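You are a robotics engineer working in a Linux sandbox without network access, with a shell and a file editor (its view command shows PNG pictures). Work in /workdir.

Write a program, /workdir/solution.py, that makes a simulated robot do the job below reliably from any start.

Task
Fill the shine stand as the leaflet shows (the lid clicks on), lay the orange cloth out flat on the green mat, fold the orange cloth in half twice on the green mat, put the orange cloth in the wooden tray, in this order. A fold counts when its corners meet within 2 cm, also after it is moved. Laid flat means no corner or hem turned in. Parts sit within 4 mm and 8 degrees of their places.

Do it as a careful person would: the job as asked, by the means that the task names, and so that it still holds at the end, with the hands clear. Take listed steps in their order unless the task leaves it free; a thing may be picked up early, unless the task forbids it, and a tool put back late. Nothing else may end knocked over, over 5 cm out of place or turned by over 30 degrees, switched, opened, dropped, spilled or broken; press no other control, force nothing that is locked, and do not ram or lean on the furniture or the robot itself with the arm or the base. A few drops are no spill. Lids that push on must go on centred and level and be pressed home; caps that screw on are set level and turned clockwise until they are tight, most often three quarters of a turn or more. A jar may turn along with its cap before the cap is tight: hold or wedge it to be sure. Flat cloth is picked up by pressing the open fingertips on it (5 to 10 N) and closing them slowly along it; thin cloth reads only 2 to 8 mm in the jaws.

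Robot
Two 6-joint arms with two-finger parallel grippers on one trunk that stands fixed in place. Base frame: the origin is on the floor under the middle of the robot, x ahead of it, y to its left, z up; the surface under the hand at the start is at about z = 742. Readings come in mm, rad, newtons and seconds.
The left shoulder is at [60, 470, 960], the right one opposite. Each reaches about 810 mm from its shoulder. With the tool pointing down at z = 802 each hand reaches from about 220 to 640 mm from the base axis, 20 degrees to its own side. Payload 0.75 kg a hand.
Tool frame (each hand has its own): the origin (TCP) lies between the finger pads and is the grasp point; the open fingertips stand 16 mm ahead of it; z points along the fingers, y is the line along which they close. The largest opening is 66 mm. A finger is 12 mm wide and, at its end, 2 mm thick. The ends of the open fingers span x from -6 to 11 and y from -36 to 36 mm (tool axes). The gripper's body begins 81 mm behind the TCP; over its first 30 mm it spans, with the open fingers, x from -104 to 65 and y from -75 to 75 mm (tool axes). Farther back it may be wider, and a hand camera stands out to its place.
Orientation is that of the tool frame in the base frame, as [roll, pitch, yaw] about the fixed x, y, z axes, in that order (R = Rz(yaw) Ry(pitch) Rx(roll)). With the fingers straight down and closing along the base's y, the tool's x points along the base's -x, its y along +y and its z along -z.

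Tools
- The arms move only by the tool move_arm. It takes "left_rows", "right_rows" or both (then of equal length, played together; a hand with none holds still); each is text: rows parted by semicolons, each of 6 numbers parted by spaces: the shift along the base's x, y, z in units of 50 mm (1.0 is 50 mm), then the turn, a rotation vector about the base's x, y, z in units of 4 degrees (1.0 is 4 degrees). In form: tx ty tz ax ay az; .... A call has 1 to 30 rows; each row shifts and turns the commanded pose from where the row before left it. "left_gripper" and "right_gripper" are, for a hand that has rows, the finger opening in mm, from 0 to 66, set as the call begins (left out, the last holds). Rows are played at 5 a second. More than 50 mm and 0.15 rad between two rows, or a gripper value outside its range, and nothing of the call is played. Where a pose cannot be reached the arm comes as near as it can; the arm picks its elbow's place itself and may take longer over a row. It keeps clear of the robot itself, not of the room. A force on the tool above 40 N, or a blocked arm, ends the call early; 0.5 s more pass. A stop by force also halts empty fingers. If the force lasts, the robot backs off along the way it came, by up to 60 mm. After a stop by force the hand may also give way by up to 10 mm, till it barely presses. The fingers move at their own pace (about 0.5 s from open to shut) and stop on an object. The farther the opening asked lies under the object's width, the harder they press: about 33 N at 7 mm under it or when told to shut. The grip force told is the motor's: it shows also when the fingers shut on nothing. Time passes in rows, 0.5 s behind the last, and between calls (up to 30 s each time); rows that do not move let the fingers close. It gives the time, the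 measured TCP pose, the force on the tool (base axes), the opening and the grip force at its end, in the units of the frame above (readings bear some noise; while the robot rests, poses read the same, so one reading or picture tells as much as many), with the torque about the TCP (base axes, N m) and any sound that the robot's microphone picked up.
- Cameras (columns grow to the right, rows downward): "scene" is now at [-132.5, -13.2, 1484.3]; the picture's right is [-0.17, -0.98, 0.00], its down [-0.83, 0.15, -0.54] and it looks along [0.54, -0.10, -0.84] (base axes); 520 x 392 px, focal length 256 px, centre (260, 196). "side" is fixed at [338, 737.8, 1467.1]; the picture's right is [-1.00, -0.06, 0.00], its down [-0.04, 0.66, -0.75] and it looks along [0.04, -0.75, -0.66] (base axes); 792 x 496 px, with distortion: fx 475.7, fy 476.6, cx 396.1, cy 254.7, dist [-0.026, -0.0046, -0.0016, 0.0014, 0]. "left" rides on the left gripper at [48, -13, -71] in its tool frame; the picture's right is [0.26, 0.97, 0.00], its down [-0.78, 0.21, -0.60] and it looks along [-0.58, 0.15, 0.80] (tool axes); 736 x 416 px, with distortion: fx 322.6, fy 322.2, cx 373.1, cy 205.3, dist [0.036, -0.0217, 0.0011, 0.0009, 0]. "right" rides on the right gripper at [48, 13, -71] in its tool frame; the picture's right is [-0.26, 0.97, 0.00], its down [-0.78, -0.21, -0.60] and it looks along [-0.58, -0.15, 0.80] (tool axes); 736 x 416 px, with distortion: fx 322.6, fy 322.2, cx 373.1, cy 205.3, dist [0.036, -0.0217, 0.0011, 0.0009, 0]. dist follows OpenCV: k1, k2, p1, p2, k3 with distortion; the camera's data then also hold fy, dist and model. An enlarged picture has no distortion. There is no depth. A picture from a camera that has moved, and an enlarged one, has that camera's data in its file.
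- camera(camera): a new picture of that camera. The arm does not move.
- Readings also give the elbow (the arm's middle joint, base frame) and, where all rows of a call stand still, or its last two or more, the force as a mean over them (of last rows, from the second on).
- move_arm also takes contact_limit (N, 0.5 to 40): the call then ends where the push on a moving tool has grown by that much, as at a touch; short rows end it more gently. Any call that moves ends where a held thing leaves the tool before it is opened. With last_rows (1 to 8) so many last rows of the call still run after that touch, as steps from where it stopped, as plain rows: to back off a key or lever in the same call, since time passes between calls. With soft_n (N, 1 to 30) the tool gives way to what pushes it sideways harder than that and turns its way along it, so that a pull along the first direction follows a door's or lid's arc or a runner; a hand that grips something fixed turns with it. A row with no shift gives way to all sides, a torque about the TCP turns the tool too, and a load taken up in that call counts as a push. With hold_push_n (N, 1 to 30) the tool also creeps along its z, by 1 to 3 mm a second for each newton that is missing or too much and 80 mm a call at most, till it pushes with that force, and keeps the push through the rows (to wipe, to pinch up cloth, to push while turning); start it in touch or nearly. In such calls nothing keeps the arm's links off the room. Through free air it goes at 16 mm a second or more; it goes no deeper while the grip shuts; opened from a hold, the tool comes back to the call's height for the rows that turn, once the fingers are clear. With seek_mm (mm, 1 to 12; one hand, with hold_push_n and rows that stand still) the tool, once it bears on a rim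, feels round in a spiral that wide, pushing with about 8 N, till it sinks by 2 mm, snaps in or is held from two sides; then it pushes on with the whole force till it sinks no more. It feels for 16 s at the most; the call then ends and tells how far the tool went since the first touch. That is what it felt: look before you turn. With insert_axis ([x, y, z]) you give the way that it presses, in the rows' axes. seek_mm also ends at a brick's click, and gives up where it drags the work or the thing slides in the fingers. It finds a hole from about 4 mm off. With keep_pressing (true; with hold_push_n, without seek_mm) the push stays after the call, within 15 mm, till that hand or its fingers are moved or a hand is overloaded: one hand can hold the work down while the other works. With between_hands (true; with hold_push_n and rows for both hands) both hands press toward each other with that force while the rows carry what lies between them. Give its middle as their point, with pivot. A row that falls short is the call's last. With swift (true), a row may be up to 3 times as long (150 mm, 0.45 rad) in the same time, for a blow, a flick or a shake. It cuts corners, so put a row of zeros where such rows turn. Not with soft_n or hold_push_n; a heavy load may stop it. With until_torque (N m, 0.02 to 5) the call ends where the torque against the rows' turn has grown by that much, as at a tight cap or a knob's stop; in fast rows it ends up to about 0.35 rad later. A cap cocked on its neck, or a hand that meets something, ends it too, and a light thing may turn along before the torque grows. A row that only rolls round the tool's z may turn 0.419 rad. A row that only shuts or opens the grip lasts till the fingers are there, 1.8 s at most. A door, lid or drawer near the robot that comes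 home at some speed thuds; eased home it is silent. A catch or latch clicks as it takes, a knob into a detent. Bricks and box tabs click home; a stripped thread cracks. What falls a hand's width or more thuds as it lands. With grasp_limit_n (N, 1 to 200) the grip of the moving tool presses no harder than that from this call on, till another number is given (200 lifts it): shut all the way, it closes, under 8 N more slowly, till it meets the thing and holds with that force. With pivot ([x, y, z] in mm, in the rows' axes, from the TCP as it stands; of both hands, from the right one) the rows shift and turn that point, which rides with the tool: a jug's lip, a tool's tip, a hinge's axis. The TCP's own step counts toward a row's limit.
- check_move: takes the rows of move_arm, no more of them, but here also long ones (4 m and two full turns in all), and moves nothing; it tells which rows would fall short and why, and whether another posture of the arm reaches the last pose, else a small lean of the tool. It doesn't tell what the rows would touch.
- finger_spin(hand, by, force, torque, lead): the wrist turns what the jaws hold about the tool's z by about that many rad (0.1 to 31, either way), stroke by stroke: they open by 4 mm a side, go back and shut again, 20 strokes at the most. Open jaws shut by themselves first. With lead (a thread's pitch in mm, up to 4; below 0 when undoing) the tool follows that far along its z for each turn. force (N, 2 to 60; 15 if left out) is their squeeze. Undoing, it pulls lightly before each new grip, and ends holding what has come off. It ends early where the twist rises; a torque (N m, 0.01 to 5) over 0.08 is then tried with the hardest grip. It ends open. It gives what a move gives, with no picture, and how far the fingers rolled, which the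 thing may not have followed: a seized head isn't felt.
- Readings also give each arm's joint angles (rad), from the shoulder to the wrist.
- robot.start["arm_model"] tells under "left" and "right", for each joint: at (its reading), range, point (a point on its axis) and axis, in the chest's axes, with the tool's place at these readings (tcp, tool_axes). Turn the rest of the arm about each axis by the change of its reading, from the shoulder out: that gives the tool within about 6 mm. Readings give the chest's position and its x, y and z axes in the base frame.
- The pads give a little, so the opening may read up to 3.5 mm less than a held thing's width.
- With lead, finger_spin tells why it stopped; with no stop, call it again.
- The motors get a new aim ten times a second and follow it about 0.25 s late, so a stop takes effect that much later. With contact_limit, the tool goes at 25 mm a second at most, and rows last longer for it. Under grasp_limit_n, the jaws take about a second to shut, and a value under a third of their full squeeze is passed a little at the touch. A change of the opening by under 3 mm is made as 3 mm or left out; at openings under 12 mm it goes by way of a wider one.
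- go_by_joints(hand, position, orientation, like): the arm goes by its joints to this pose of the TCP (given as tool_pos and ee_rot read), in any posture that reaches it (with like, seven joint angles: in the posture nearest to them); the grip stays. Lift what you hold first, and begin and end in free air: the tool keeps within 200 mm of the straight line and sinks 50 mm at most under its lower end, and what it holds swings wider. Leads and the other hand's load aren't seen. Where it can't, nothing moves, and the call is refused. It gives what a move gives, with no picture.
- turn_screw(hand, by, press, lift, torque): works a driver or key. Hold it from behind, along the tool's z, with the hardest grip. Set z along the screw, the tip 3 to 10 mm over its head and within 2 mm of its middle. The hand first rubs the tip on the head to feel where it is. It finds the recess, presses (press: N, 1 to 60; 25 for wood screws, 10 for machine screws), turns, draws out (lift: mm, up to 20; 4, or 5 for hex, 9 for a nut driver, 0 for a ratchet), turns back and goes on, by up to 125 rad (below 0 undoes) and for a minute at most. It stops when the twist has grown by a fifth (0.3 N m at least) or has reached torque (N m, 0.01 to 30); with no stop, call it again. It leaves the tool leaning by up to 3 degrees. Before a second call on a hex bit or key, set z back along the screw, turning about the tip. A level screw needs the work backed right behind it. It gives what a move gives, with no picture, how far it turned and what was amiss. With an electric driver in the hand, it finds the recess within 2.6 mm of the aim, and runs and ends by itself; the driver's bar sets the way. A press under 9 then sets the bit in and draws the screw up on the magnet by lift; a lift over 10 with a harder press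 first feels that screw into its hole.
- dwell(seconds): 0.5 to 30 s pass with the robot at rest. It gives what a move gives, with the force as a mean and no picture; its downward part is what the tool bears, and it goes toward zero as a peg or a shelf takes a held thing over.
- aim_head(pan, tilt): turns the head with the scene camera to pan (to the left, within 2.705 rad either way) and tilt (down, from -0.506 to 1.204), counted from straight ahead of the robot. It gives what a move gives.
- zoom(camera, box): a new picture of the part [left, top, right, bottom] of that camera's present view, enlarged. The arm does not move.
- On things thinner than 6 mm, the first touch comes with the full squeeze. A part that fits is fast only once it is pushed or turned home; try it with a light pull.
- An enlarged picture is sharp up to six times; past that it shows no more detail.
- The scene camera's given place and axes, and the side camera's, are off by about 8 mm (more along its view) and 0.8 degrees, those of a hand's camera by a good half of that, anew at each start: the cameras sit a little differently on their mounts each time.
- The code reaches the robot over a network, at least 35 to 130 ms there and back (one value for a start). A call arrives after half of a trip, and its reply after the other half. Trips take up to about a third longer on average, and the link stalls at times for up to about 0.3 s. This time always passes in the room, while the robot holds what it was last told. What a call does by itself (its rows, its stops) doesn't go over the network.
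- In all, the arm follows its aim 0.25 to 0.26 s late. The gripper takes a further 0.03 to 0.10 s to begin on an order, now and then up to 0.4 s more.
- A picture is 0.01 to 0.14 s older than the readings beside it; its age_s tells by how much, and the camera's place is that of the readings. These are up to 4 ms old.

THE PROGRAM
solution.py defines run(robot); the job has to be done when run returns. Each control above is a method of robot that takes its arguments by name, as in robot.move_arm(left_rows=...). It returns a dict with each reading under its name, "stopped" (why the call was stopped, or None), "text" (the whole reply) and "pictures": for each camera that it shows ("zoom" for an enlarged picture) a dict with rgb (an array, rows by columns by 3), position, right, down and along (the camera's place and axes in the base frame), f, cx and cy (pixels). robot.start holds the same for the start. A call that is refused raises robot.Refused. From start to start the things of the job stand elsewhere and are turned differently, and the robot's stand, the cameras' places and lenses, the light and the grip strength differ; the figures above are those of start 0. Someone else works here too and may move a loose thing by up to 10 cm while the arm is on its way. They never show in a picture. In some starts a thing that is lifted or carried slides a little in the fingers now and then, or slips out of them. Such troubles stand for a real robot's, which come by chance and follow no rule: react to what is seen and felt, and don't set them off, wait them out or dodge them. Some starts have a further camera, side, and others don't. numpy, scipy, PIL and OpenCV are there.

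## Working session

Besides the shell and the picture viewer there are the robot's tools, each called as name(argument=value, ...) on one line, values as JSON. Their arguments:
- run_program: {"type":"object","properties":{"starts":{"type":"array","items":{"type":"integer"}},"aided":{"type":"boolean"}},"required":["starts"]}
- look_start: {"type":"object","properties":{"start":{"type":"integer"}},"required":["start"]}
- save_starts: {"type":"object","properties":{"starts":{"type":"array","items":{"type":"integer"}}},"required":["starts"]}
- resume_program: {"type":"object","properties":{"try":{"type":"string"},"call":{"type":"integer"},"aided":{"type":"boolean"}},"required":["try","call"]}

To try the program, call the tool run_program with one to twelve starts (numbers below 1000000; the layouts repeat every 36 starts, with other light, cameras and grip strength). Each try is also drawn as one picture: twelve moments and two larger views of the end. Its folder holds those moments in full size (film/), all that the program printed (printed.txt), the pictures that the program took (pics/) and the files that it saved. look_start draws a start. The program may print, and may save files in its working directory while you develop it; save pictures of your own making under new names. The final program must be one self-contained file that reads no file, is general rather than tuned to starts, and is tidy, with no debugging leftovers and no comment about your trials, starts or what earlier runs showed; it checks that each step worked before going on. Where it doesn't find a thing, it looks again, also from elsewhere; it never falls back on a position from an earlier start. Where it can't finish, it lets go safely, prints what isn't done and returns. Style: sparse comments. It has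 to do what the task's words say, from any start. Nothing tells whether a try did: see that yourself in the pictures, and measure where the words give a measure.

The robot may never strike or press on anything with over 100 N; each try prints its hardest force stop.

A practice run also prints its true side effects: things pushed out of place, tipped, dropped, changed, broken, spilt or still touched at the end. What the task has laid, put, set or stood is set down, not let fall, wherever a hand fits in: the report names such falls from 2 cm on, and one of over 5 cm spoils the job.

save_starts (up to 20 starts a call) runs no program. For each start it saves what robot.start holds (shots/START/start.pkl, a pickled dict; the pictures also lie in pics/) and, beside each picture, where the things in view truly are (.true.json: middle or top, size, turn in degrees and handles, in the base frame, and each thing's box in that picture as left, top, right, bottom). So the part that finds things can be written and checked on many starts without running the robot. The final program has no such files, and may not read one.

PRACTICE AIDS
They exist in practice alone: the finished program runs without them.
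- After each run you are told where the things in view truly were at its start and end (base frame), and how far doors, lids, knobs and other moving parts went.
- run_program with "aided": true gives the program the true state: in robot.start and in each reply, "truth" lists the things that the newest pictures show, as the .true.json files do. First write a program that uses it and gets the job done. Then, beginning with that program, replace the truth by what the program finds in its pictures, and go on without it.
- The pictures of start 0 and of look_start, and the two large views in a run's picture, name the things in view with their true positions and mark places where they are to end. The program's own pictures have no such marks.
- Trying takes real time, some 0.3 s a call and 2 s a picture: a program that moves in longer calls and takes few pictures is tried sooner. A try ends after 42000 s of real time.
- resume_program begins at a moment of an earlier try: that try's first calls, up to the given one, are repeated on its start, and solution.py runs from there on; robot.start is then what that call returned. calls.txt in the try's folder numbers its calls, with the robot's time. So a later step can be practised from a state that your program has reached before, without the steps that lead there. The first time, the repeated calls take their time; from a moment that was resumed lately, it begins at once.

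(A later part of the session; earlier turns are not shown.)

resume_program(try="123_start935", call=89, aided=true)

```text
start 935: the program crashed; ended at 122 s after 0 calls; force stops 0; side effects: none; picture: runs/124_start935/film.png
truly, at the start (base frame, mm): small wax tin middle [312.0, 240.0, 754.0], turned 143.0 degrees; white lotion bottle middle [506.0, 360.0, 775.0], turned -153.0 degrees; red shine brush middle [405.0, 203.0, 755.0], turned -109.0 degrees; dauber middle [405.0, 330.0, 797.0], turned -90.0 degrees; blue tin lid middle [297.0, 331.0, 745.0], turned 24.0 degrees; orange cloth middle [479.0, -56.0, 753.0], its own corners [[543.0, 59.0, 744.0], [635.0, -70.0, 743.0], [458.0, -205.0, 743.0], [287.0, -5.0, 743.0]], 51% lying open; green mat top [495.0, -100.0, 742.0], turned -90.0 degrees; wooden tray top [465.0, -450.0, 745.0], turned -90.0 degrees; steel shank middle [355.0, 450.0, 762.0], turned 0.0 degrees; cork filler middle [460.0, 450.0, 762.0], turned 0.0 degrees; pale heel lift middle [355.0, 541.0, 763.0], turned -90.0 degrees; dark heel lift middle [460.0, 541.0, 763.0], turned -90.0 degrees
truly, at the end (base frame, mm): small wax tin middle [497.0, 275.0, 762.0], turned 142.0 degrees; white lotion bottle middle [506.0, 360.0, 775.0], turned -153.0 degrees; red shine brush middle [405.0, 203.0, 755.0], turned -109.0 degrees; dauber middle [405.0, 330.0, 797.0], turned -90.0 degrees; blue tin lid middle [495.0, 275.0, 778.0], turned 25.0 degrees; orange cloth middle [479.0, -56.0, 753.0], its own corners [[543.0, 59.0, 744.0], [635.0, -70.0, 743.0], [458.0, -205.0, 743.0], [287.0, -5.0, 743.0]], 51% lying open; green mat top [495.0, -100.0, 742.0], turned -90.0 degrees; wooden tray top [465.0, -450.0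, 745.0], turned -90.0 degrees; steel shank middle [355.0, 450.0, 762.0], turned 0.0 degrees; pale heel lift middle [355.0, 541.0, 763.0], turned -90.0 degrees; cork filler middle [460.0, 450.0, 762.0], turned 0.0 degrees; dark heel lift middle [355.0, 636.0, 763.0], turned -90.0 degrees; dark heel lift middle [460.0, 541.0, 763.0], turned -90.0 degrees; wooden tray middle [465.0, -450.0, 753.0], turned -90.0 degrees; pale heel lift middle [460.0, 636.0, 763.0], turned -90.0 degrees; steel toe plate middle [566.0, 538.0, 761.0], turned -90.0 degrees
Traceback (most recent call last):
  File "solution.py", line 7, in run
    robot=Proxy(robot); rig=Rig(robot)
                            ~~~^^^^^^^
  File "/workdir/src/core.py", line 445, in __init__
    self.left, self.right = self.arms = [Arm(side, robot.start) for side in ("left", "right")]
                                         ~~~^^^^^^^^^^^^^^^^^^^
  File "/workdir/src/core.py", line 276, in __init__
    self.mount_as_read = self.reading.inverse() @ View(start["pictures"][side]).pose
                                                       ~~~~~~~~~~~~~~~~~^^^^^^
KeyError: 'left'
```

```bash
cd /workdir && cp dev/solution_123.py solution.py; grep -v TEXT runs/124_start935/log.txt | tail -22 | cut -c1-190; grep -h -B9 "pressed" runs/118_start90[0-2]/log.txt | grep -E "down|stir|in hand|pressed" | cut -c1-120
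```

```text
  in hand 0.85 [-0.6  0.2  0. ] [-0.1 -0.1 -0.1] TRUE 0.3 -0.1 0.2 t1
  down 4.8 74 l 1.0 -0.8 1.3 F2 0 1 o52.6
  down 1.7 75 l 1.2 -0.6 1.4 F1 -1 3 o52.6
  pressed 23 83 l 0.5 1.3 -0.5 F0 1 21 o0.0
  in hand 0.84 [0.1 0.2 0.1] [-0.2 -0.2 -0. ] TRUE -0.6 0.5 0.7 t0
  down 5.3 72 l -0.4 1.0 1.8 F-2 2 4 o52.8
  down 1.8 73 l 0.1 0.3 1.0 F0 0 3 o52.8
  pressed 16 80 l -0.2 0.2 -2.2 F1 -2 13 o0.0
  in hand 0.74 [-0.7  0.2 -0.5] [ 0.  -0.2  0. ] TRUE -1.0 0.4 1.1 t0
  down 4.0 70 l 0.9 -0.6 0.5 F1 -1 2 o52.4
  down 0.9 71 l 1.1 -0.9 3.9 F0 1 7 o52.4
  pressed 23 79 l -0.0 -0.3 -0.8 F5 -2 22 o0.0grep: runs/124_start935/log.txt: No such file or directory
```

```bash
cd /workdir && cmp solution.py dev/solution_123.py && echo same && wc -l solution.py && ls src && ls runs | tail -15 && cat tmp/j.py
```

```text
same
2313 solution.py
__pycache__
calib.py
clear.py
cloth.py
clothvis.py
core.py
devlib.py
fill.py
main.py
pair.py
things.py
121_start912
122_start464
123_start924
123_start925
123_start926
123_start927
123_start928
123_start929
123_start930
123_start931
123_start932
123_start933
123_start934
123_start935
124_start935
import numpy as np
def judge(s,mat,tin,bottle,brush,dauber,lid,c):
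    m=np.array([*mat,0.]); goals=[(0.5,375,762),(0.5,280,783),(60.5,350,763),(61,259,801),(0.5,375,774)]
    e=[np.linalg.norm(np.array(p)-m-g) for p,g in zip((tin,bottle,brush,dauber,lid),goals)]
    c=np.array(c,float); d=np.linalg.norm(c[:,None]-c[None],axis=-1).max()
    print(s,'parts %.1f'%max(e),'corners %.1f'%d,'OK' if max(e)<4 and d<=20 else 'FAIL')
```

```bash
cd /workdir && cat src/fill.py
```

```text
from devlib import *
from calib import *
from things import *
from clear import *

# ---------------------------------------------------------------- filling the stand

POCKET_FLOOR, HOLDER_TOP, HOLDER_DEPTH, LID_SEAT = 8.0, 28.0, 24.0, 21.0
PAD = np.array([2.5, 0.0, 10.0])
GRIP_TILTS = [0, 8, -8, 16, -16, 22, -22, 28, -28, 34, -34, 40, -40, 48, 56]  # degrees off the part's axis
FALLEN_TILTS = [-48, -56, 64, -64, 72, -72, 80, -80, 88]
BRUSH_ROLLS = [15, 22, 29]  # degrees about its length from which the brush drops onto its bristles
DETOURS = sorted(((lift, aside) for lift in range(0, 160, 8) for aside in (0, 50, -50, 100, -100)),
                 key=lambda way: way[0] + abs(way[1]) / 4)
ROBOT_BASE = Solid(Pose([-120, 0, 0]), (300, 700), 0, 870)
TABLE = Solid(Pose([0, 0, 0]), (2000, 2000), 0, TABLE_Z - 4)
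DOUBT = []  # DEV


def by_faces(grip):
    """Whether the fingers close on a part's top and bottom."""
    return abs(grip.R[2, 1]) > 0.5


class Part:
    """A loose part: where the fingertips take it, and its seat and the rim round that on the stand.

    leans are the degrees from upright at which it may be set down on the table to drop onto a face."""

    def __init__(self, kind, width, tip_z, spot, seat_z, rim_z, leans, foot=TABLE_Z):
        self.kind, self.width, self.tip_z, self.foot = kind, width, tip_z, foot
        self.seat, self.depth, self.leans = at_height(spot, seat_z), rim_z - seat_z, leans
        self.rise, self.middle = kind.height - tip_z + 14, kind.height / 2 * UP
        self.pose = self.doubted = self.stood = self.seen_in = None
        self.pieces = kind.pieces  # those that it is known by where it is now
        self.turns = np.radians(np.arange(-180, 180, 180 if kind.period else 15))
        half = kind.half + kind.radius
        self.points = (block(np.r_[-half, 0], np.r_[half, kind.height], 10) if kind.period
                       else lathe((kind.radius, 0), (kind.radius, kind.height))[::3])

    @property
    def tilt(self):
        return np.arccos(np.clip(self.pose.R[2, 2], -1, 1))

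    @property
    def fallen(self):
        return self.tilt > 0.3

    @property
    def solid(self):
        if self.fallen:
            top = self.pose.apply(self.points)[:, 2].max()
            return post(self.pose.apply(self.middle), norm(self.points - self.middle).max(), top)
        return Solid(self.pose, self.kind.half, self.kind.radius, self.pose.p[2] + self.kind.height)

    def shell(self, pose):
        return pose.apply(self.middle + (self.points - self.middle) * 1.2)

    def hand(self, room):
        return hand_points(min(66, self.width + room))

    def attitudes(self, axis):
        """The ways in which it may have come to lie, if it looks longest along axis."""
        if self.kind.period:
            return [rot_z(heading(axis)) @ rot([roll, 0, 0]) for roll in (0, 0.6, -0.6, 1.5, -1.5, np.pi)]
        if self.kind.height > self.width:
            return [np.eye(3)] + [rot_z(heading(way)) @ rot_y(np.pi / 2) for way in (axis, -axis)]
        return [rot(tilt * way) for tilt, count in ((0, 1), (0.6, 6), (1.5, 10), (np.pi, 1))
                for way in circle(np.zeros(3), 1, count)[0]]

    def resting(self, axes):
        """Its pose with those axes, its middle over the origin and its lowest point level with that."""
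        return Pose(at_height(-axes @ self.middle, -(self.points @ axes[2]).min()), axes)

    def grip(self, yaw, tilt, shift):
        """The tool's pose in the part's frame."""
        axes = rot_z(yaw) @ rot_y(-tilt) @ TOOL_DOWN
        height = self.tip_z + 6 * np.cos(tilt) + 6 * abs(np.sin(tilt))
        return Pose(height * UP + shift * towards(yaw) - axes @ PAD, axes)

    def stray_grips(self):
        """All grips from above as it lies; a brush on its side is taken by its back and its bristles."""
        low = self.pose.apply(self.points)[:, 2].min()
        waists = [Pose((self.tip_z + 6) * UP)] + [Pose(self.middle, rot([np.pi / 2, 0, 0]))] * bool(self.kind.period)
        for waist, yaw, tilt in product(waists, self.turns, np.radians(np.arange(-180, 180, 6))):
            tool = self.pose @ waist @ Pose([0, 0, 0], rot_z(yaw) @ rot_y(tilt) @ TOOL_DOWN) @ Pose(-PAD)
            if tool.R[2, 2] < -0.55 and abs(tool.R[2, 1]) < 0.5:
                sunk = low + 2 + 6 * abs(tool.R[2, 0]) - tool.apply(FINGERTIP)[2]
                yield self.pose.inverse() @ tool.shifted(max(sunk, 0) * UP)


class Filling:
    def __init__(self, rig, mat):
        self.rig, self.mat, self.arm = rig, mat, rig.left
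        self.tin = Part(TIN, 52, 13, TIN_POCKET, POCKET_FLOOR, STAND_TOP, [0, 15, 30, 42, 90, 180])
        self.lid = Part(LID, 54, 2, TIN_POCKET, POCKET_FLOOR + LID_SEAT, POCKET_FLOOR + TIN.height,
                        [0, 30, 45, 55, 65, 71, 180])
        self.brush = Part(BRUSH, 34, 15, SLOT, POCKET_FLOOR, STAND_TOP, [0, 25, 45, 55, 65, 180])
        self.bottle = Part(BOTTLE, 31, 28, BOTTLE_POCKET, POCKET_FLOOR, STAND_TOP, [0, 90])
        self.dauber = Part(DAUBER, 24, 82, BUSH, POCKET_FLOOR, BUSH_TOP, [85], TABLE_Z + HOLDER_TOP - HOLDER_DEPTH)
        self.parts = [self.tin, self.lid, self.brush, self.bottle, self.dauber]
        self.middle = mat.apply([-40, 340, 0])
        self.stand, self.fixed = None, [ROBOT_BASE]

    def solids(self, but=None):
        return self.fixed + [part.solid for part in self.parts if part is not but and part.pose]

    def close_views(self, point):
        views = [look_from_hand(self.rig, self.arm, point, turn) for turn in (-0.9, 0.4)]
        self.rig.park(self.arm)
        return views

    def head_view(self, point, radius):
        view = self.rig.head_view(point, radius)
        hide_arm(view, self.arm)
        return view

    def outlooks(self):
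        """Views of the stand's surroundings, each with the half sides of what to search in it."""
        yield self.head_view(self.middle + 20 * UP, 330), (260, 280)
        yield self.head_view(self.middle + 20 * UP, 450), (330, 400)
        for shift in ((-90, -70, 0), (-90, 80, 0), (70, 80, 0), (70, -70, 0)):
            view = look_from_hand(self.rig, self.arm, self.middle + shift, distance=260)
            self.rig.park(self.arm)
            yield view, (330, 400)

    def locate(self, part, view, half):
        """Finds a loose part on the table or on top of the stand."""
        pose, support = part.kind.search(view, self.middle, half, part.foot)
        if pose:
            top = view.project(pose.p + part.kind.height * UP)
            raised = view.on_level(top, TABLE_Z + STAND_TOP + part.kind.height)
            if box_distance(self.stand.local(raised), STAND.half, 0) < 0:
                pose, support = part.kind.search(view, raised, (90, 90), TABLE_Z + STAND_TOP)
        log('   ', part.kind.name, round(support, 2), end='')  # DEV
        if support > part.kind.enough:
            part.pose, part.stood, part.seen_in, part.pieces = pose, pose, view, part.kind.pieces
        return support > part.kind.enough

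    def locate_leaning(self, overview):
        """Finds the dauber by its head where it leans in its holder or in the bush, perhaps stuck halfway."""
        part, head = self.dauber, DAUBER.pieces[:1]
        for foot, depth in (part.stood, HOLDER_DEPTH), (self.goal(part), part.depth):
            views = self.close_views(foot.p + DAUBER.height * UP) + [overview]
            starts = [(depth, np.zeros(3))] + [(depth / 2, lean) for lean in circle(np.zeros(3), 0.15, 6)[0]]
            pose, support = max((fit_pose(views, head, foot @ Pose(depth * UP, rot(lean)) @ Pose(-sunk * UP),
                                          [0, 0, 5, 0.1, 0.1, 0], (14, 9, 6, 3, 1.5), Pose(sunk * UP))
                                 for sunk, lean in starts), key=lambda fit: fit[1])
            log('  leaning', depth, round(support, 2), foot.twist_to(pose) * S6, ptruth(self.rig, self.mat, part.kind, pose))  # DEV
            keep('leaning', views, foot, pose)  # DEV
            if support > 0.6:
                part.pose, part.pieces = pose, head
                return True
        return False

    def changes(self, part, overview, others):
        """Where the picture has changed since the part was seen standing."""
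        after = covered(overview, others)
        # The dauber's shaft is as pale as the table.
        if part is self.dauber:
            hide(after, part.shell(part.stood))
        else:
            after.hidden |= bare(overview)
        return changed_spots(part.seen_in, after, level_grid(self.middle, (330, 400), TABLE_Z + 15))

    def locate_fallen(self, part, overview, found):
        """Finds a part however it lies, where it was found or else where the picture has changed."""
        body, middle = part.kind.body, part.middle
        others = [other.shell(other.pose) for other in self.parts if other.pose and other is not part]
        spots = part.pose.apply(part.points) if found else self.changes(part, overview, others)
        if len(spots) < 100 and not found:
            return False
        centre = spots.mean(0)
        axis = np.linalg.svd(spots - centre, full_matrices=False)[2][0]
        along = (spots - centre) @ axis
        pixel = overview.project(centre + axis * (along.min() + along.max()) / 2)
        views = [covered(view, others) for view in self.close_views(centre) + [overview]]
        fits = []
        for axes, floor in product(part.attitudes(axis), TABLE_Z + np.array([0, 9, 18, 28])):
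            start = Pose(overview.on_level(pixel, floor + part.resting(axes).apply(middle)[2]), axes) @ Pose(-middle)
            pose, support = fit_pose(views, body, start, [5, 5, 5, 0.15, 0.15, 0.15 * bool(part.kind.period)],
                                     (14, 9, 6, 3, 1.5), Pose(middle))
            fits.append(((support - 0.4) * sum(len(silhouette(view, pose, body)[0]) for view in views), support, pose))
        _, support, pose = max(fits, key=lambda fit: fit[0])
        self.fits = fits  # DEV
        log('  fallen', len(spots), round(support, 2), pose.apply(middle), pose.R[:, 2], ptruth(self.rig, self.mat, part.kind, pose))  # DEV
        keep('fallen', views, part.seen_in, pose)  # DEV
        if support > 0.56:
            part.pose, part.pieces = pose, body
            if part.tilt < 0.1:
                part.pose = Pose(pose.apply(middle) - middle, rot_z(pose.yaw))
        return support > 0.56

    def survey(self, first, doubtful=False):
        """Looks for the parts from first on, and closely at that one if it is missing or in doubt."""
        for count, (view, half) in enumerate(self.outlooks()):
            found = [self.locate(part, view, half) for part in self.parts[self.parts.index(first):]][0]
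            log()  # DEV
            if count == 0 and first.stood and (doubtful or not found):
                found |= (first is self.dauber and self.locate_leaning(view)) or self.locate_fallen(first, view, found)
            if found:
                return
            keep('lost', view)  # DEV
        raise Trouble("the %s was not found" % first.kind.name)

    def find_stand(self):
        for view, half in self.outlooks():
            self.stand, support = STAND.search(view, self.middle, half)
            if support > STAND.enough:
                break
        else:
            raise Trouble("the shine stand was not found")
        plate = find_plate(view, self.middle, (300, 400))
        self.survey(self.dauber)
        pose, support = STAND.refine(self.close_views(self.stand.p + STAND_TOP * UP), self.stand)
        log('stand', round(support, 2), self.mat.local(self.stand.p), self.mat.local(pose.p), round((pose.yaw - self.mat.yaw) * 57, 2))  # DEV
        if support > STAND.enough:
            self.stand = pose
        self.fixed += [Solid(self.stand, STAND.half, 0, TABLE_Z + STAND_TOP),
                       post(self.stand.apply(at_height(BUSH, 0)), 12, TABLE_Z + BUSH_TOP),
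                       Solid(Pose(self.dauber.pose.p, self.mat.R), (20, 20), 0, TABLE_Z + HOLDER_TOP + 2)]
        if plate:
            self.fixed += [Solid(*plate, 1, TABLE_Z + 9), Solid(plate[0], plate[1] - 15, 0, TABLE_Z + 28)]

    def goal(self, part):
        if part is self.lid:
            return Pose(self.tin.pose.p + LID_SEAT * UP)
        return self.stand @ Pose(part.seat, rot_z(np.pi / 2))

    def plan(self, part):
        """A grip and the part's pose in its seat, or None; a slot that is too far otherwise is entered leaning."""
        goal = self.goal(part)
        for lean in (0, 0.2, 0.28) if part is self.brush else (0,):
            planned = self.roomiest(part, Pose(goal.p + 14 * lean * UP, rot_y(-lean) @ goal.R))
            if planned:
                log('lean', lean)  # DEV
                return planned

    def merit(self, tool, points, solids, least=-np.inf):
        """How much room the hand has at that pose, less the strain on the arm."""
        arm = self.arm
        if not (arm.can_take(tool) and arm.can_take(tool.shifted(45 * UP))):
            return -np.inf
        q, room = arm.joints_for(tool), min(clearance(tool, solids, points), 12)
        return room - 0.5 * q[5] ** 2 - 2 * q[3] ** 2 - 25 * max(0, q[1] - 0.85) if room > least else -np.inf

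    def roomiest(self, part, goal):
        """The grip and the turn of the goal that leave the hand most room; None if there are none."""
        solids, turns = self.solids(part) + [TABLE] * int(part.fallen), part.turns
        wide, narrow = part.hand(14), part.hand(8)
        best, least = (-np.inf,), -2 if part.fallen else -np.inf
        for shift in (0, 12, -12) if part.kind.period else (0,):
            for tilt in np.radians(GRIP_TILTS + FALLEN_TILTS * int(part.fallen)):
                grips = [part.grip(turn, tilt, shift) for turn in turns]
                taking = np.array([self.merit(part.pose @ grip, wide, solids, least) for grip in grips])
                setting = np.array([self.merit(goal @ grip, narrow, solids[:1] + solids[2:], least) for grip in grips])
                score = (min(taking.max(), setting.max()) + 0.2 * (taking.max() + setting.max())
                         - 8 * abs(tilt) - 0.05 * abs(shift))
                if score > best[0]:
                    best = score, grips[taking.argmax()], turns[setting.argmax()] - turns[taking.argmax()]
                    chosen = np.round([score, taking.max(), setting.max(), shift, tilt * 57.3])  # DEV
        if len(best) == 1:
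            return None
        log('plan', part.kind.name, chosen)  # DEV
        return best[1], goal.turned(best[2])

    def free_spots(self, solids):
        grid = level_grid(self.mat.apply([-55, 365, 0]), (145, 115), TABLE_Z)[::5, ::5]
        room = np.min([solid.distance(grid.reshape(-1, 3)) for solid in solids], 0).reshape(grid.shape[:2])
        return grid[(room == ndimage.maximum_filter(room, 5)) & (room > 35)]

    def plan_righting(self, part):
        """A grip, and a pose on a free spot of the table from which the part drops nearer to upright."""
        solids, wide, narrow, options = self.solids(part), part.hand(14), part.hand(10), {}
        for grip in part.stray_grips() if part.fallen else ():
            taking = self.merit(part.pose @ grip, wide, solids, -2)
            if taking == -np.inf or clearance(part.pose @ grip, [TABLE], wide) < 4:
                continue
            axis, leans = (towards(0), BRUSH_ROLLS) if by_faces(grip) else (grip.R[:, 1], part.leans)
            for lean in np.radians(np.r_[leans, np.negative(leans)]):
                rest = part.resting(rot(lean * axis))
                gap = max(2, 1 - (rest @ grip).apply(narrow)[:, 2].min())
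                score, alike = taking - 18 * abs(lean) - 0.6 * gap, (abs(lean), *np.round((rest @ grip).R[2], 1))
                if gap < 29 and score > options.get(alike, [-np.inf])[0]:
                    options[alike] = score, grip, rest.shifted(gap * UP)
        places = [Pose(spot, rot_z(yaw)) for spot in self.free_spots(solids) for yaw in np.arange(16) * np.pi / 8]
        best = (-np.inf,)
        for score, grip, rest in sorted(options.values(), key=lambda option: -option[0])[:40]:
            for goal in (place @ rest for place in places if score + 27 > best[0]):
                room = clearance(goal, solids, part.points)
                setting = self.merit(goal @ grip, narrow, solids, 0) + min(room, 60) / 4
                setting -= norm(self.arm.joints_for(goal @ grip) - self.arm.joints_for(part.pose @ grip))
                if room > 4 and score + setting > best[0]:
                    best = score + setting, grip, goal
                    chosen = np.round([score, setting, goal.p[0], goal.p[1], np.degrees(np.arccos(goal.R[2, 2])), goal.apply(part.points)[:, 2].min() - TABLE_Z]), np.round((part.pose @ grip).R[2], 2) * 10, np.round((goal @ grip).R[2], 2) * 10  # DEV
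        if len(best) == 1:
            raise Trouble("the %s is out of reach" % part.kind.name)
        log('righting', part.kind.name, len(options), len(places) // 16, *chosen)  # DEV
        return best[1:]

    def turned_clear(self, part, goal, grip):
        """The goal, turned where a changed grip would leave the hand too little room at it."""
        beside = [solid for solid in self.solids(part) if not solid.covers(goal.p)]
        hand, turns = part.hand(8), sorted(part.turns, key=abs)
        merits = [min(self.merit(goal.turned(turn) @ grip, hand, beside), 3) - 3 * abs(turn) for turn in turns]
        if np.argmax(merits): log('  TURNED', turns[np.argmax(merits)], merits[0], max(merits))  # DEV
        return goal.turned(turns[np.argmax(merits)])

    def travel(self, goal, points, solids, **options):
        """Goes to goal by a low way on which points, in the tool's frame, pass over or beside everything."""
        arm = self.arm
        for lift, aside in (way for way in DETOURS if self.holding and "grip" not in options or not way[1]):
            height = max(arm.aim.p[2], goal.p[2]) + lift
            way = [arm.eased(Pose(at_height(pose.p, height), pose.R), 10) for pose in (arm.aim, goal)]
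            if aside:
                halfway = arm.line(*way, 40)[19]
                way.insert(1, halfway.shifted(aside * np.cross(unit(way[1].p - way[0].p), UP)))
            if (not aside or arm.can_take(way[1])) and all(
                    clearance(pose, solids, points) > 9 for ends in zip(way, way[1:]) for pose in arm.line(*ends, 24)):
                break
        if self.holding and "grip" not in options: log('  way', lift, aside)  # DEV
        return self.rig.move({arm: way + [goal]}, step=30, rest=3, **options)

    def withdraw(self, rise):
        arm = self.arm
        top = at_height(arm.aim.p, max(arm.aim.p[2] + rise + 10, TABLE_Z + 160))
        way = [arm.eased(arm.aim.shifted(rise * UP), 6), arm.easy_tool(top, arm.aim.yaw), arm.home]
        if not self.rig.move({arm: way}, free=False):
            self.rig.move({arm: [arm.easy_tool(top, arm.aim.yaw), arm.home]})

    @property
    def holding(self):
        return self.arm.opening > 5

    def take(self, part, grip):
        """Grips the part; returns where the tool has come to be on it, or None."""
        rig, arm = self.rig, self.arm
        expected, opening = part.pose, min(66, part.width + 14)
        if not self.travel((expected @ grip).shifted(part.rise * UP), hand_points(66), self.solids(), grip=66):
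            return None
        view = hand_view(rig, arm)
        turn = 0.03 if part.kind.period else 0
        pose, support = fit_pose([view], part.pieces, expected, [1, 1, 1, 0, 0, turn])
        log('  near', round(support, 2), pose.p - expected.p, ptruth(rig, self.mat, part.kind, pose))  # DEV
        keep(part.kind.name + ' near', view, pose)  # DEV
        if support > 0.45 and norm(expected.twist_to(pose) * [1, 1, 1, 0, 0, 60]) < 5:
            part.pose = pose
        else:
            # It has been moved, unless it is found in the same place again.
            again = part.doubted is not None and norm(part.doubted - expected.p) < 3
            part.doubted = expected.p
            if not again:
                return None
        tool = part.pose @ grip
        rig.move({arm: [tool.shifted((part.rise - 8) * UP)]}, grip=opening)
        rig.settle({arm: tool.shifted((part.rise - 9) * UP)}, 1.5, 2)
        if rig.move({arm: [tool]}, step=8, rest=1) and arm.pose.p[2] < tool.p[2] + 4:
            rig.move({arm: [tool]}, grip=0, grasp_limit_n=25, free=False)
            st(rig, '  shut', arm)  # DEV
            if abs(arm.opening - (part.kind.height if by_faces(grip) else part.width)) < 5:
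                grip = part.pose.inverse() @ arm.pose
                return grip.shifted(-grip.R[:, 1] * ((grip.p - by_faces(grip) * part.middle) @ grip.R[:, 1]))
            rig.move({arm: [tool]}, grip=opening, free=False)
        return None

    def set_aside(self, part, grip, goal):
        rig, arm = self.rig, self.arm
        points = np.r_[hand_points(part.width), grip.local(part.points)]
        rig.move({arm: [arm.aim.shifted(20 * UP)]}, step=8, free=False)
        for tool in (pose @ grip for pose in (goal, goal, part.pose) if self.holding):
            if self.travel(tool.shifted(16 * UP), points, self.solids(part) + [TABLE]):
                rig.settle({arm: tool.shifted(12 * UP)}, 1.5, 2)
                rig.move({arm: [tool]}, step=4, rest=1, free=False)
                break
        st(rig, '  aside', arm); peek(rig, goal.p, 110)  # DEV
        rig.move({arm: [arm.aim]}, grip=min(66, part.width + 10), rest=2, free=False)
        rig.move({arm: [arm.aim.shifted(-30 * arm.aim.R[:, 2])]}, step=8, free=False)

    def in_hand(self, part, grip):
        """Where the tool is on the held part, as the hand and the head see it."""
        arm = self.arm
        if arm.opening < part.width - 5:
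            # It has slid down and hangs by its narrow top.
            grip = grip.shifted((part.kind.height - 8 - grip.apply(PAD)[2]) * UP)
        held = arm.pose @ grip.inverse()
        views = [hand_view(self.rig, arm), self.head_view(held.apply(part.middle), 140)]
        pieces = part.kind.body if part is self.dauber else part.pieces
        spread = [3, 0.5, 2, 0 if part is self.brush else 0.005, 0.06, 0.005]
        pose, support = max((fit_pose(views, pieces, held, spread, reaches, grip @ Pose(PAD))
                             for reaches in ((3, 1.5, 0.8), (6, 3, 1.5, 0.8), (14, 9, 6, 3, 1.5, 0.8))),
                            key=lambda fit: fit[1])
        slip = arm.pose.inverse() @ pose @ grip; log('  in hand', round(support, 2), slip.apply(PAD) - PAD, np.degrees(rotvec(slip.R)), ptruth(self.rig, self.mat, part.kind, pose))  # DEV
        keep(part.kind.name + ' held', views, arm.pose, grip, slip)  # DEV
        return pose.inverse() @ arm.pose if support > 0.3 else grip

    def insert(self, tool, depth):
        """Lowers the held part by depth past a rim, stirring where it catches."""
        rig, arm = self.rig, self.arm
        tool = tool.shifted(-0.8 * towards(arm.outward(tool.p)))
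        rig.move({arm: [tool.shifted((depth + 4) * UP)]}, step=5, rest=1)
        rig.settle({arm: tool.shifted((depth + 3) * UP)}, 1.0, 2)
        height, radii = depth, [3.5, 2.5, 2.5, 1.5]
        ways = np.r_[circle(np.zeros(3), 1, 12)[0], np.zeros((1, 3))]
        for _ in range(10):
            level = height - 4.5 if height > max(depth - 7, 4.5) else min(height - 7, -1.5)
            rig.move({arm: [tool.shifted(level * UP)]}, step=2.5, rest=1, free=False)
            before, height = height, arm.pose.p[2] - tool.p[2]
            caught = height > min(before - 1, depth - 2.5)
            st(rig, '  down %.1f' % height, arm)  # DEV
            if height < (3.5 if caught else 2.5) or (caught and not radii) or not self.holding:
                break
            if caught:
                radius = radii.pop()
                rig.play({arm: [arm.straining(tool.shifted(height * UP + radius * way), 2.5 * way - 4.5 * UP)
                                for way in ways]}, free=False)
                height = arm.pose.p[2] - tool.p[2]
                st(rig, '  stir', arm)  # DEV
                arm.aim_anew()
        return height < 3.5 and self.holding

    def carry(self, part, grip, goal, depth):
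        """Brings the held part into a seat of that depth; returns the last grip and whether it sank home."""
        rig, arm = self.rig, self.arm
        rig.move({arm: [arm.aim.shifted((36 if part is self.dauber else 12) * UP)]}, step=8, free=False)
        for _ in range(5):
            points = np.r_[hand_points(part.width), grip.local(part.points)]
            if self.holding:
                goal = self.turned_clear(part, goal, grip)
                self.travel((goal @ grip).shifted((depth + 12) * UP), points, self.solids(part))
            if not self.holding:
                break
            planned, grip = grip, self.in_hand(part, grip)
            if norm(planned.twist_to(grip)[3:]) < 0.1 and self.insert(goal @ grip, depth):
                return grip, True
            peek(rig, goal.p + 25 * UP, 90)  # DEV
        return grip, False

    def press_lid(self, snaps):
        """Presses on the lid with the shut fingertips until it clicks."""
        rig, arm = self.rig, self.arm
        top = self.lid.pose.p + LID.height * UP
        tool = arm.easy_tool(top, arm.outward(top))
        tool = tool.shifted(-tool.R @ FINGERTIP)
        rig.move({arm: [tool.shifted(12 * UP)]}, grip=0, rest=3)
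        rig.move({arm: [tool.shifted(1.5 * UP)]}, step=3, free=False)
        for force in (8, 16, 23, 29, 34, 38):
            if not rig.move({arm: [arm.aim]}, rows=3, rest=1, push=-force * UP) or rig.snaps > snaps:
                break
        st(rig, '  pressed %d' % force, arm)  # DEV
        rig.move({arm: [tool.shifted(3 * UP), tool.shifted(25 * UP)]}, rows=3, free=False)
        rig.move({arm: [arm.aim]}, grip=66, rest=2, free=False)

    def sits(self, part, goal, views):
        """Whether the pictures show the part in its seat."""
        if part is self.dauber:
            pose, support = fit_pose(views, DAUBER.pieces[:1], goal, [0, 0, 1.5, 0.05, 0.05, 0], (9, 5, 3, 1.5))
        else:
            turns = [0, 0.02, 0.02] if part is self.brush else [0.02, 0.02, 0]
            pose, support = fit_pose(views, part.kind.pieces, goal, [1.5, 1.5, 1.5] + turns)
        middle = part.middle
        log('  placed', round(support, 2), pose.apply(middle) - goal.apply(middle), goal.twist_to(pose)[3:] * 57, ptruth(self.rig, self.mat, part.kind, goal))  # DEV
        keep(part.kind.name + ' placed', views, pose)  # DEV
        part.pose = Pose(at_height(pose.apply(middle), goal.p[2]), goal.R)
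        return (support > 0.3 and norm(pose.apply(middle) - goal.apply(middle)) < 5
                and norm(goal.twist_to(pose)[3:]) < 0.07)

    def checked(self, part, view):
        """Whether the part is in its seat; in doubt it is looked at from two more sides."""
        goal = self.goal(part)
        overview = self.head_view(goal.p + 30 * UP, 140)
        if self.sits(part, goal, [view, overview]):
            if DOUBT: log('  DOUBT', self.sits(part, goal, self.close_views(goal.p + part.kind.height * UP) + [overview]))  # DEV
            return True
        return self.sits(part, goal, self.close_views(goal.p + part.kind.height * UP) + [overview])

    def put(self, part, again):
        """One attempt to set the part in its seat, or else to right it; tells whether it sits there now."""
        rig, arm = self.rig, self.arm
        self.survey(part, again)
        planned = self.plan(part)
        grip, goal = planned or self.plan_righting(part)
        grip, snaps = self.take(part, grip), rig.snaps
        if grip and not planned:
            self.set_aside(part, grip, goal)
        if not (grip and planned):
            self.withdraw(part.rise + 20 * part.fallen)
            return False
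        grip, home = self.carry(part, grip, goal, part.depth)
        if self.holding and not home:
            back = part.stood if part.fallen else part.pose
            self.carry(part, grip, back, HOLDER_DEPTH if part is self.dauber else 3)
        if self.holding:
            rig.move({arm: [arm.pose]}, rows=2, push=-2 * UP)
            rig.move({arm: [arm.aim]}, grip=min(66, part.width + 10), free=False)
        rig.move({arm: [arm.eased(arm.aim.shifted(part.rise * UP), 6)]}, step=12, rest=3, free=False)
        if home and part is self.lid:
            part.pose = goal
            self.press_lid(snaps)
            home = rig.snaps > snaps
        view = hand_view(rig, arm)
        self.withdraw(20)
        return home and self.checked(part, view)

    def fill(self):
        self.find_stand()
        for part in self.parts:
            if not any(self.put(part, attempt > 0) for attempt in range(8)):
                raise Trouble("the %s could not be set in its place" % part.kind.name)
        log('ALL FILLED'); snap(self.rig, 'stand', self.stand.p + 30 * UP, 200); checkpoint(self.rig, self.mat, 'filled')  # DEV
```

```bash
cd /workdir && cat dev/stub_lid.py && cat dev/full.py && cat src/main.py && cat runs/123_start935/printed.txt && sed -n 55,100p runs/123_start935/calls.txt | cut -c1-260
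```

```text
import sys; sys.path.insert(0,'/workdir/src')
from main import *
def tr(rig,tag):
    rig.head_view(np.array([495,275,770.]),150)
    log(tag,len(rig.robot.calls),*[(n[:9],rig.robot.truth[n]['centre'],rig.robot.truth[n]['tilt']) for n in('small wax tin','blue tin lid') if n in rig.robot.truth])
def run(robot):
    robot=Proxy(robot); rig=Rig(robot)
    try:
        mat=get_ready(rig); TM.append(np.array(robot.truth['green mat']['top'])); side_init(rig)
        f=Filling(rig,mat); f.find_stand(); tr(rig,'start')
        f.tin.pose=f.tin.stood=Pose(mat.apply(np.array([496.5,275,748.])-TM[0]))
        f.lid.stood=Pose([297,331,740.]); f.lid.seen_in=f.head_view(f.middle+20*UP,330); f.lid.pose=f.goal(f.lid)
        r=rig.robot; rig.robot=None; pickle.dump((f,TM[0]),open('lid.pkl','wb')); rig.robot=r; log('saved at',len(r.calls))
        for k in range(3):
            ok=f.put(f.lid,True); tr(rig,'after %s'%ok)
            if ok: break
    except Trouble as e: log('TROUBLE',e)
    away(rig)
import sys; sys.path.insert(0,'/workdir/src')
import main
V={}
def run(robot):
    main.P.update(V.get(main.start_no(),{})); main.run(robot)
from fill import *
from cloth import *

# ---------------------------------------------------------------- the job

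def get_ready(rig):
    """Finds the mat and calibrates the cameras and the hands on it."""
    for arm in rig.arms:
        rig.jump(arm, arm.home)
    mat = find_mat(rig)
    calibrate_hands(rig, mat)
    rig.park()
    return recentre(rig, mat)


def run(robot):
    robot = Proxy(robot)  # DEV
    rig = Rig(robot)
    to_do = ["fill the shine stand", "lay the cloth flat and fold it twice", "put the cloth in the tray"]
    try:
        mat = get_ready(rig)
        TM.append(np.array(robot.truth['green mat']['top'])); side_init(rig)  # DEV
        filling = Filling(rig, mat)
        filling.fill()
        to_do.pop(0)
        rig.obstacles = filling.solids()[1:]
        folding = Folding(rig, mat)
        folding.fold()
        to_do.pop(0)
        folding.put_away()
        print("The job is done.")
        log('DONE')  # DEV
    except (Trouble, robot.Refused) as trouble:
        print("Stopped: %s. Not done: %s." % (trouble, "; ".join(to_do)))
        log('TROUBLE', trouble)  # DEV
        let_go(rig)
Stopped: the tin lid is out of reach. Not done: fill the shine stand; lay the cloth flat and fold it twice; put the cloth in the tray.
55 76.0 s move_arm
56 76.0 s camera
57 78.8 s move_arm
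58 78.9 s zoom
59 79.0 s zoom
60 85.0 s move_arm
61 85.1 s camera
62 85.9 s move_arm
63 86.9 s move_arm
64 88.1 s move_arm
65 89.4 s move_arm
66 90.4 s move_arm
67 94.4 s move_arm
68 94.5 s camera
69 94.6 s zoom
70 96.0 s move_arm
71 97.0 s move_arm
72 98.0 s move_arm
73 99.3 s move_arm
74 100.7 s move_arm
75 101.7 s move_arm
76 102.5 s move_arm
77 104.1 s move_arm
78 105.5 s move_arm
79 106.9 s move_arm
80 108.5 s move_arm
81 109.8 s move_arm
82 111.2 s move_arm
83 112.6 s move_arm
84 114.0 s move_arm
85 115.4 s move_arm
86 117.2 s move_arm
87 119.2 s move_arm
88 119.3 s camera
89 122.1 s move_arm
90 122.1 s zoom
91 126.0 s move_arm
92 126.1 s camera
93 129.5 s move_arm
94 129.6 s camera
95 131.8 s move_arm
96 140.3 s move_arm
97 140.3 s camera
98 143.2 s move_arm
99 143.3 s zoom
100 147.2 s move_arm
```

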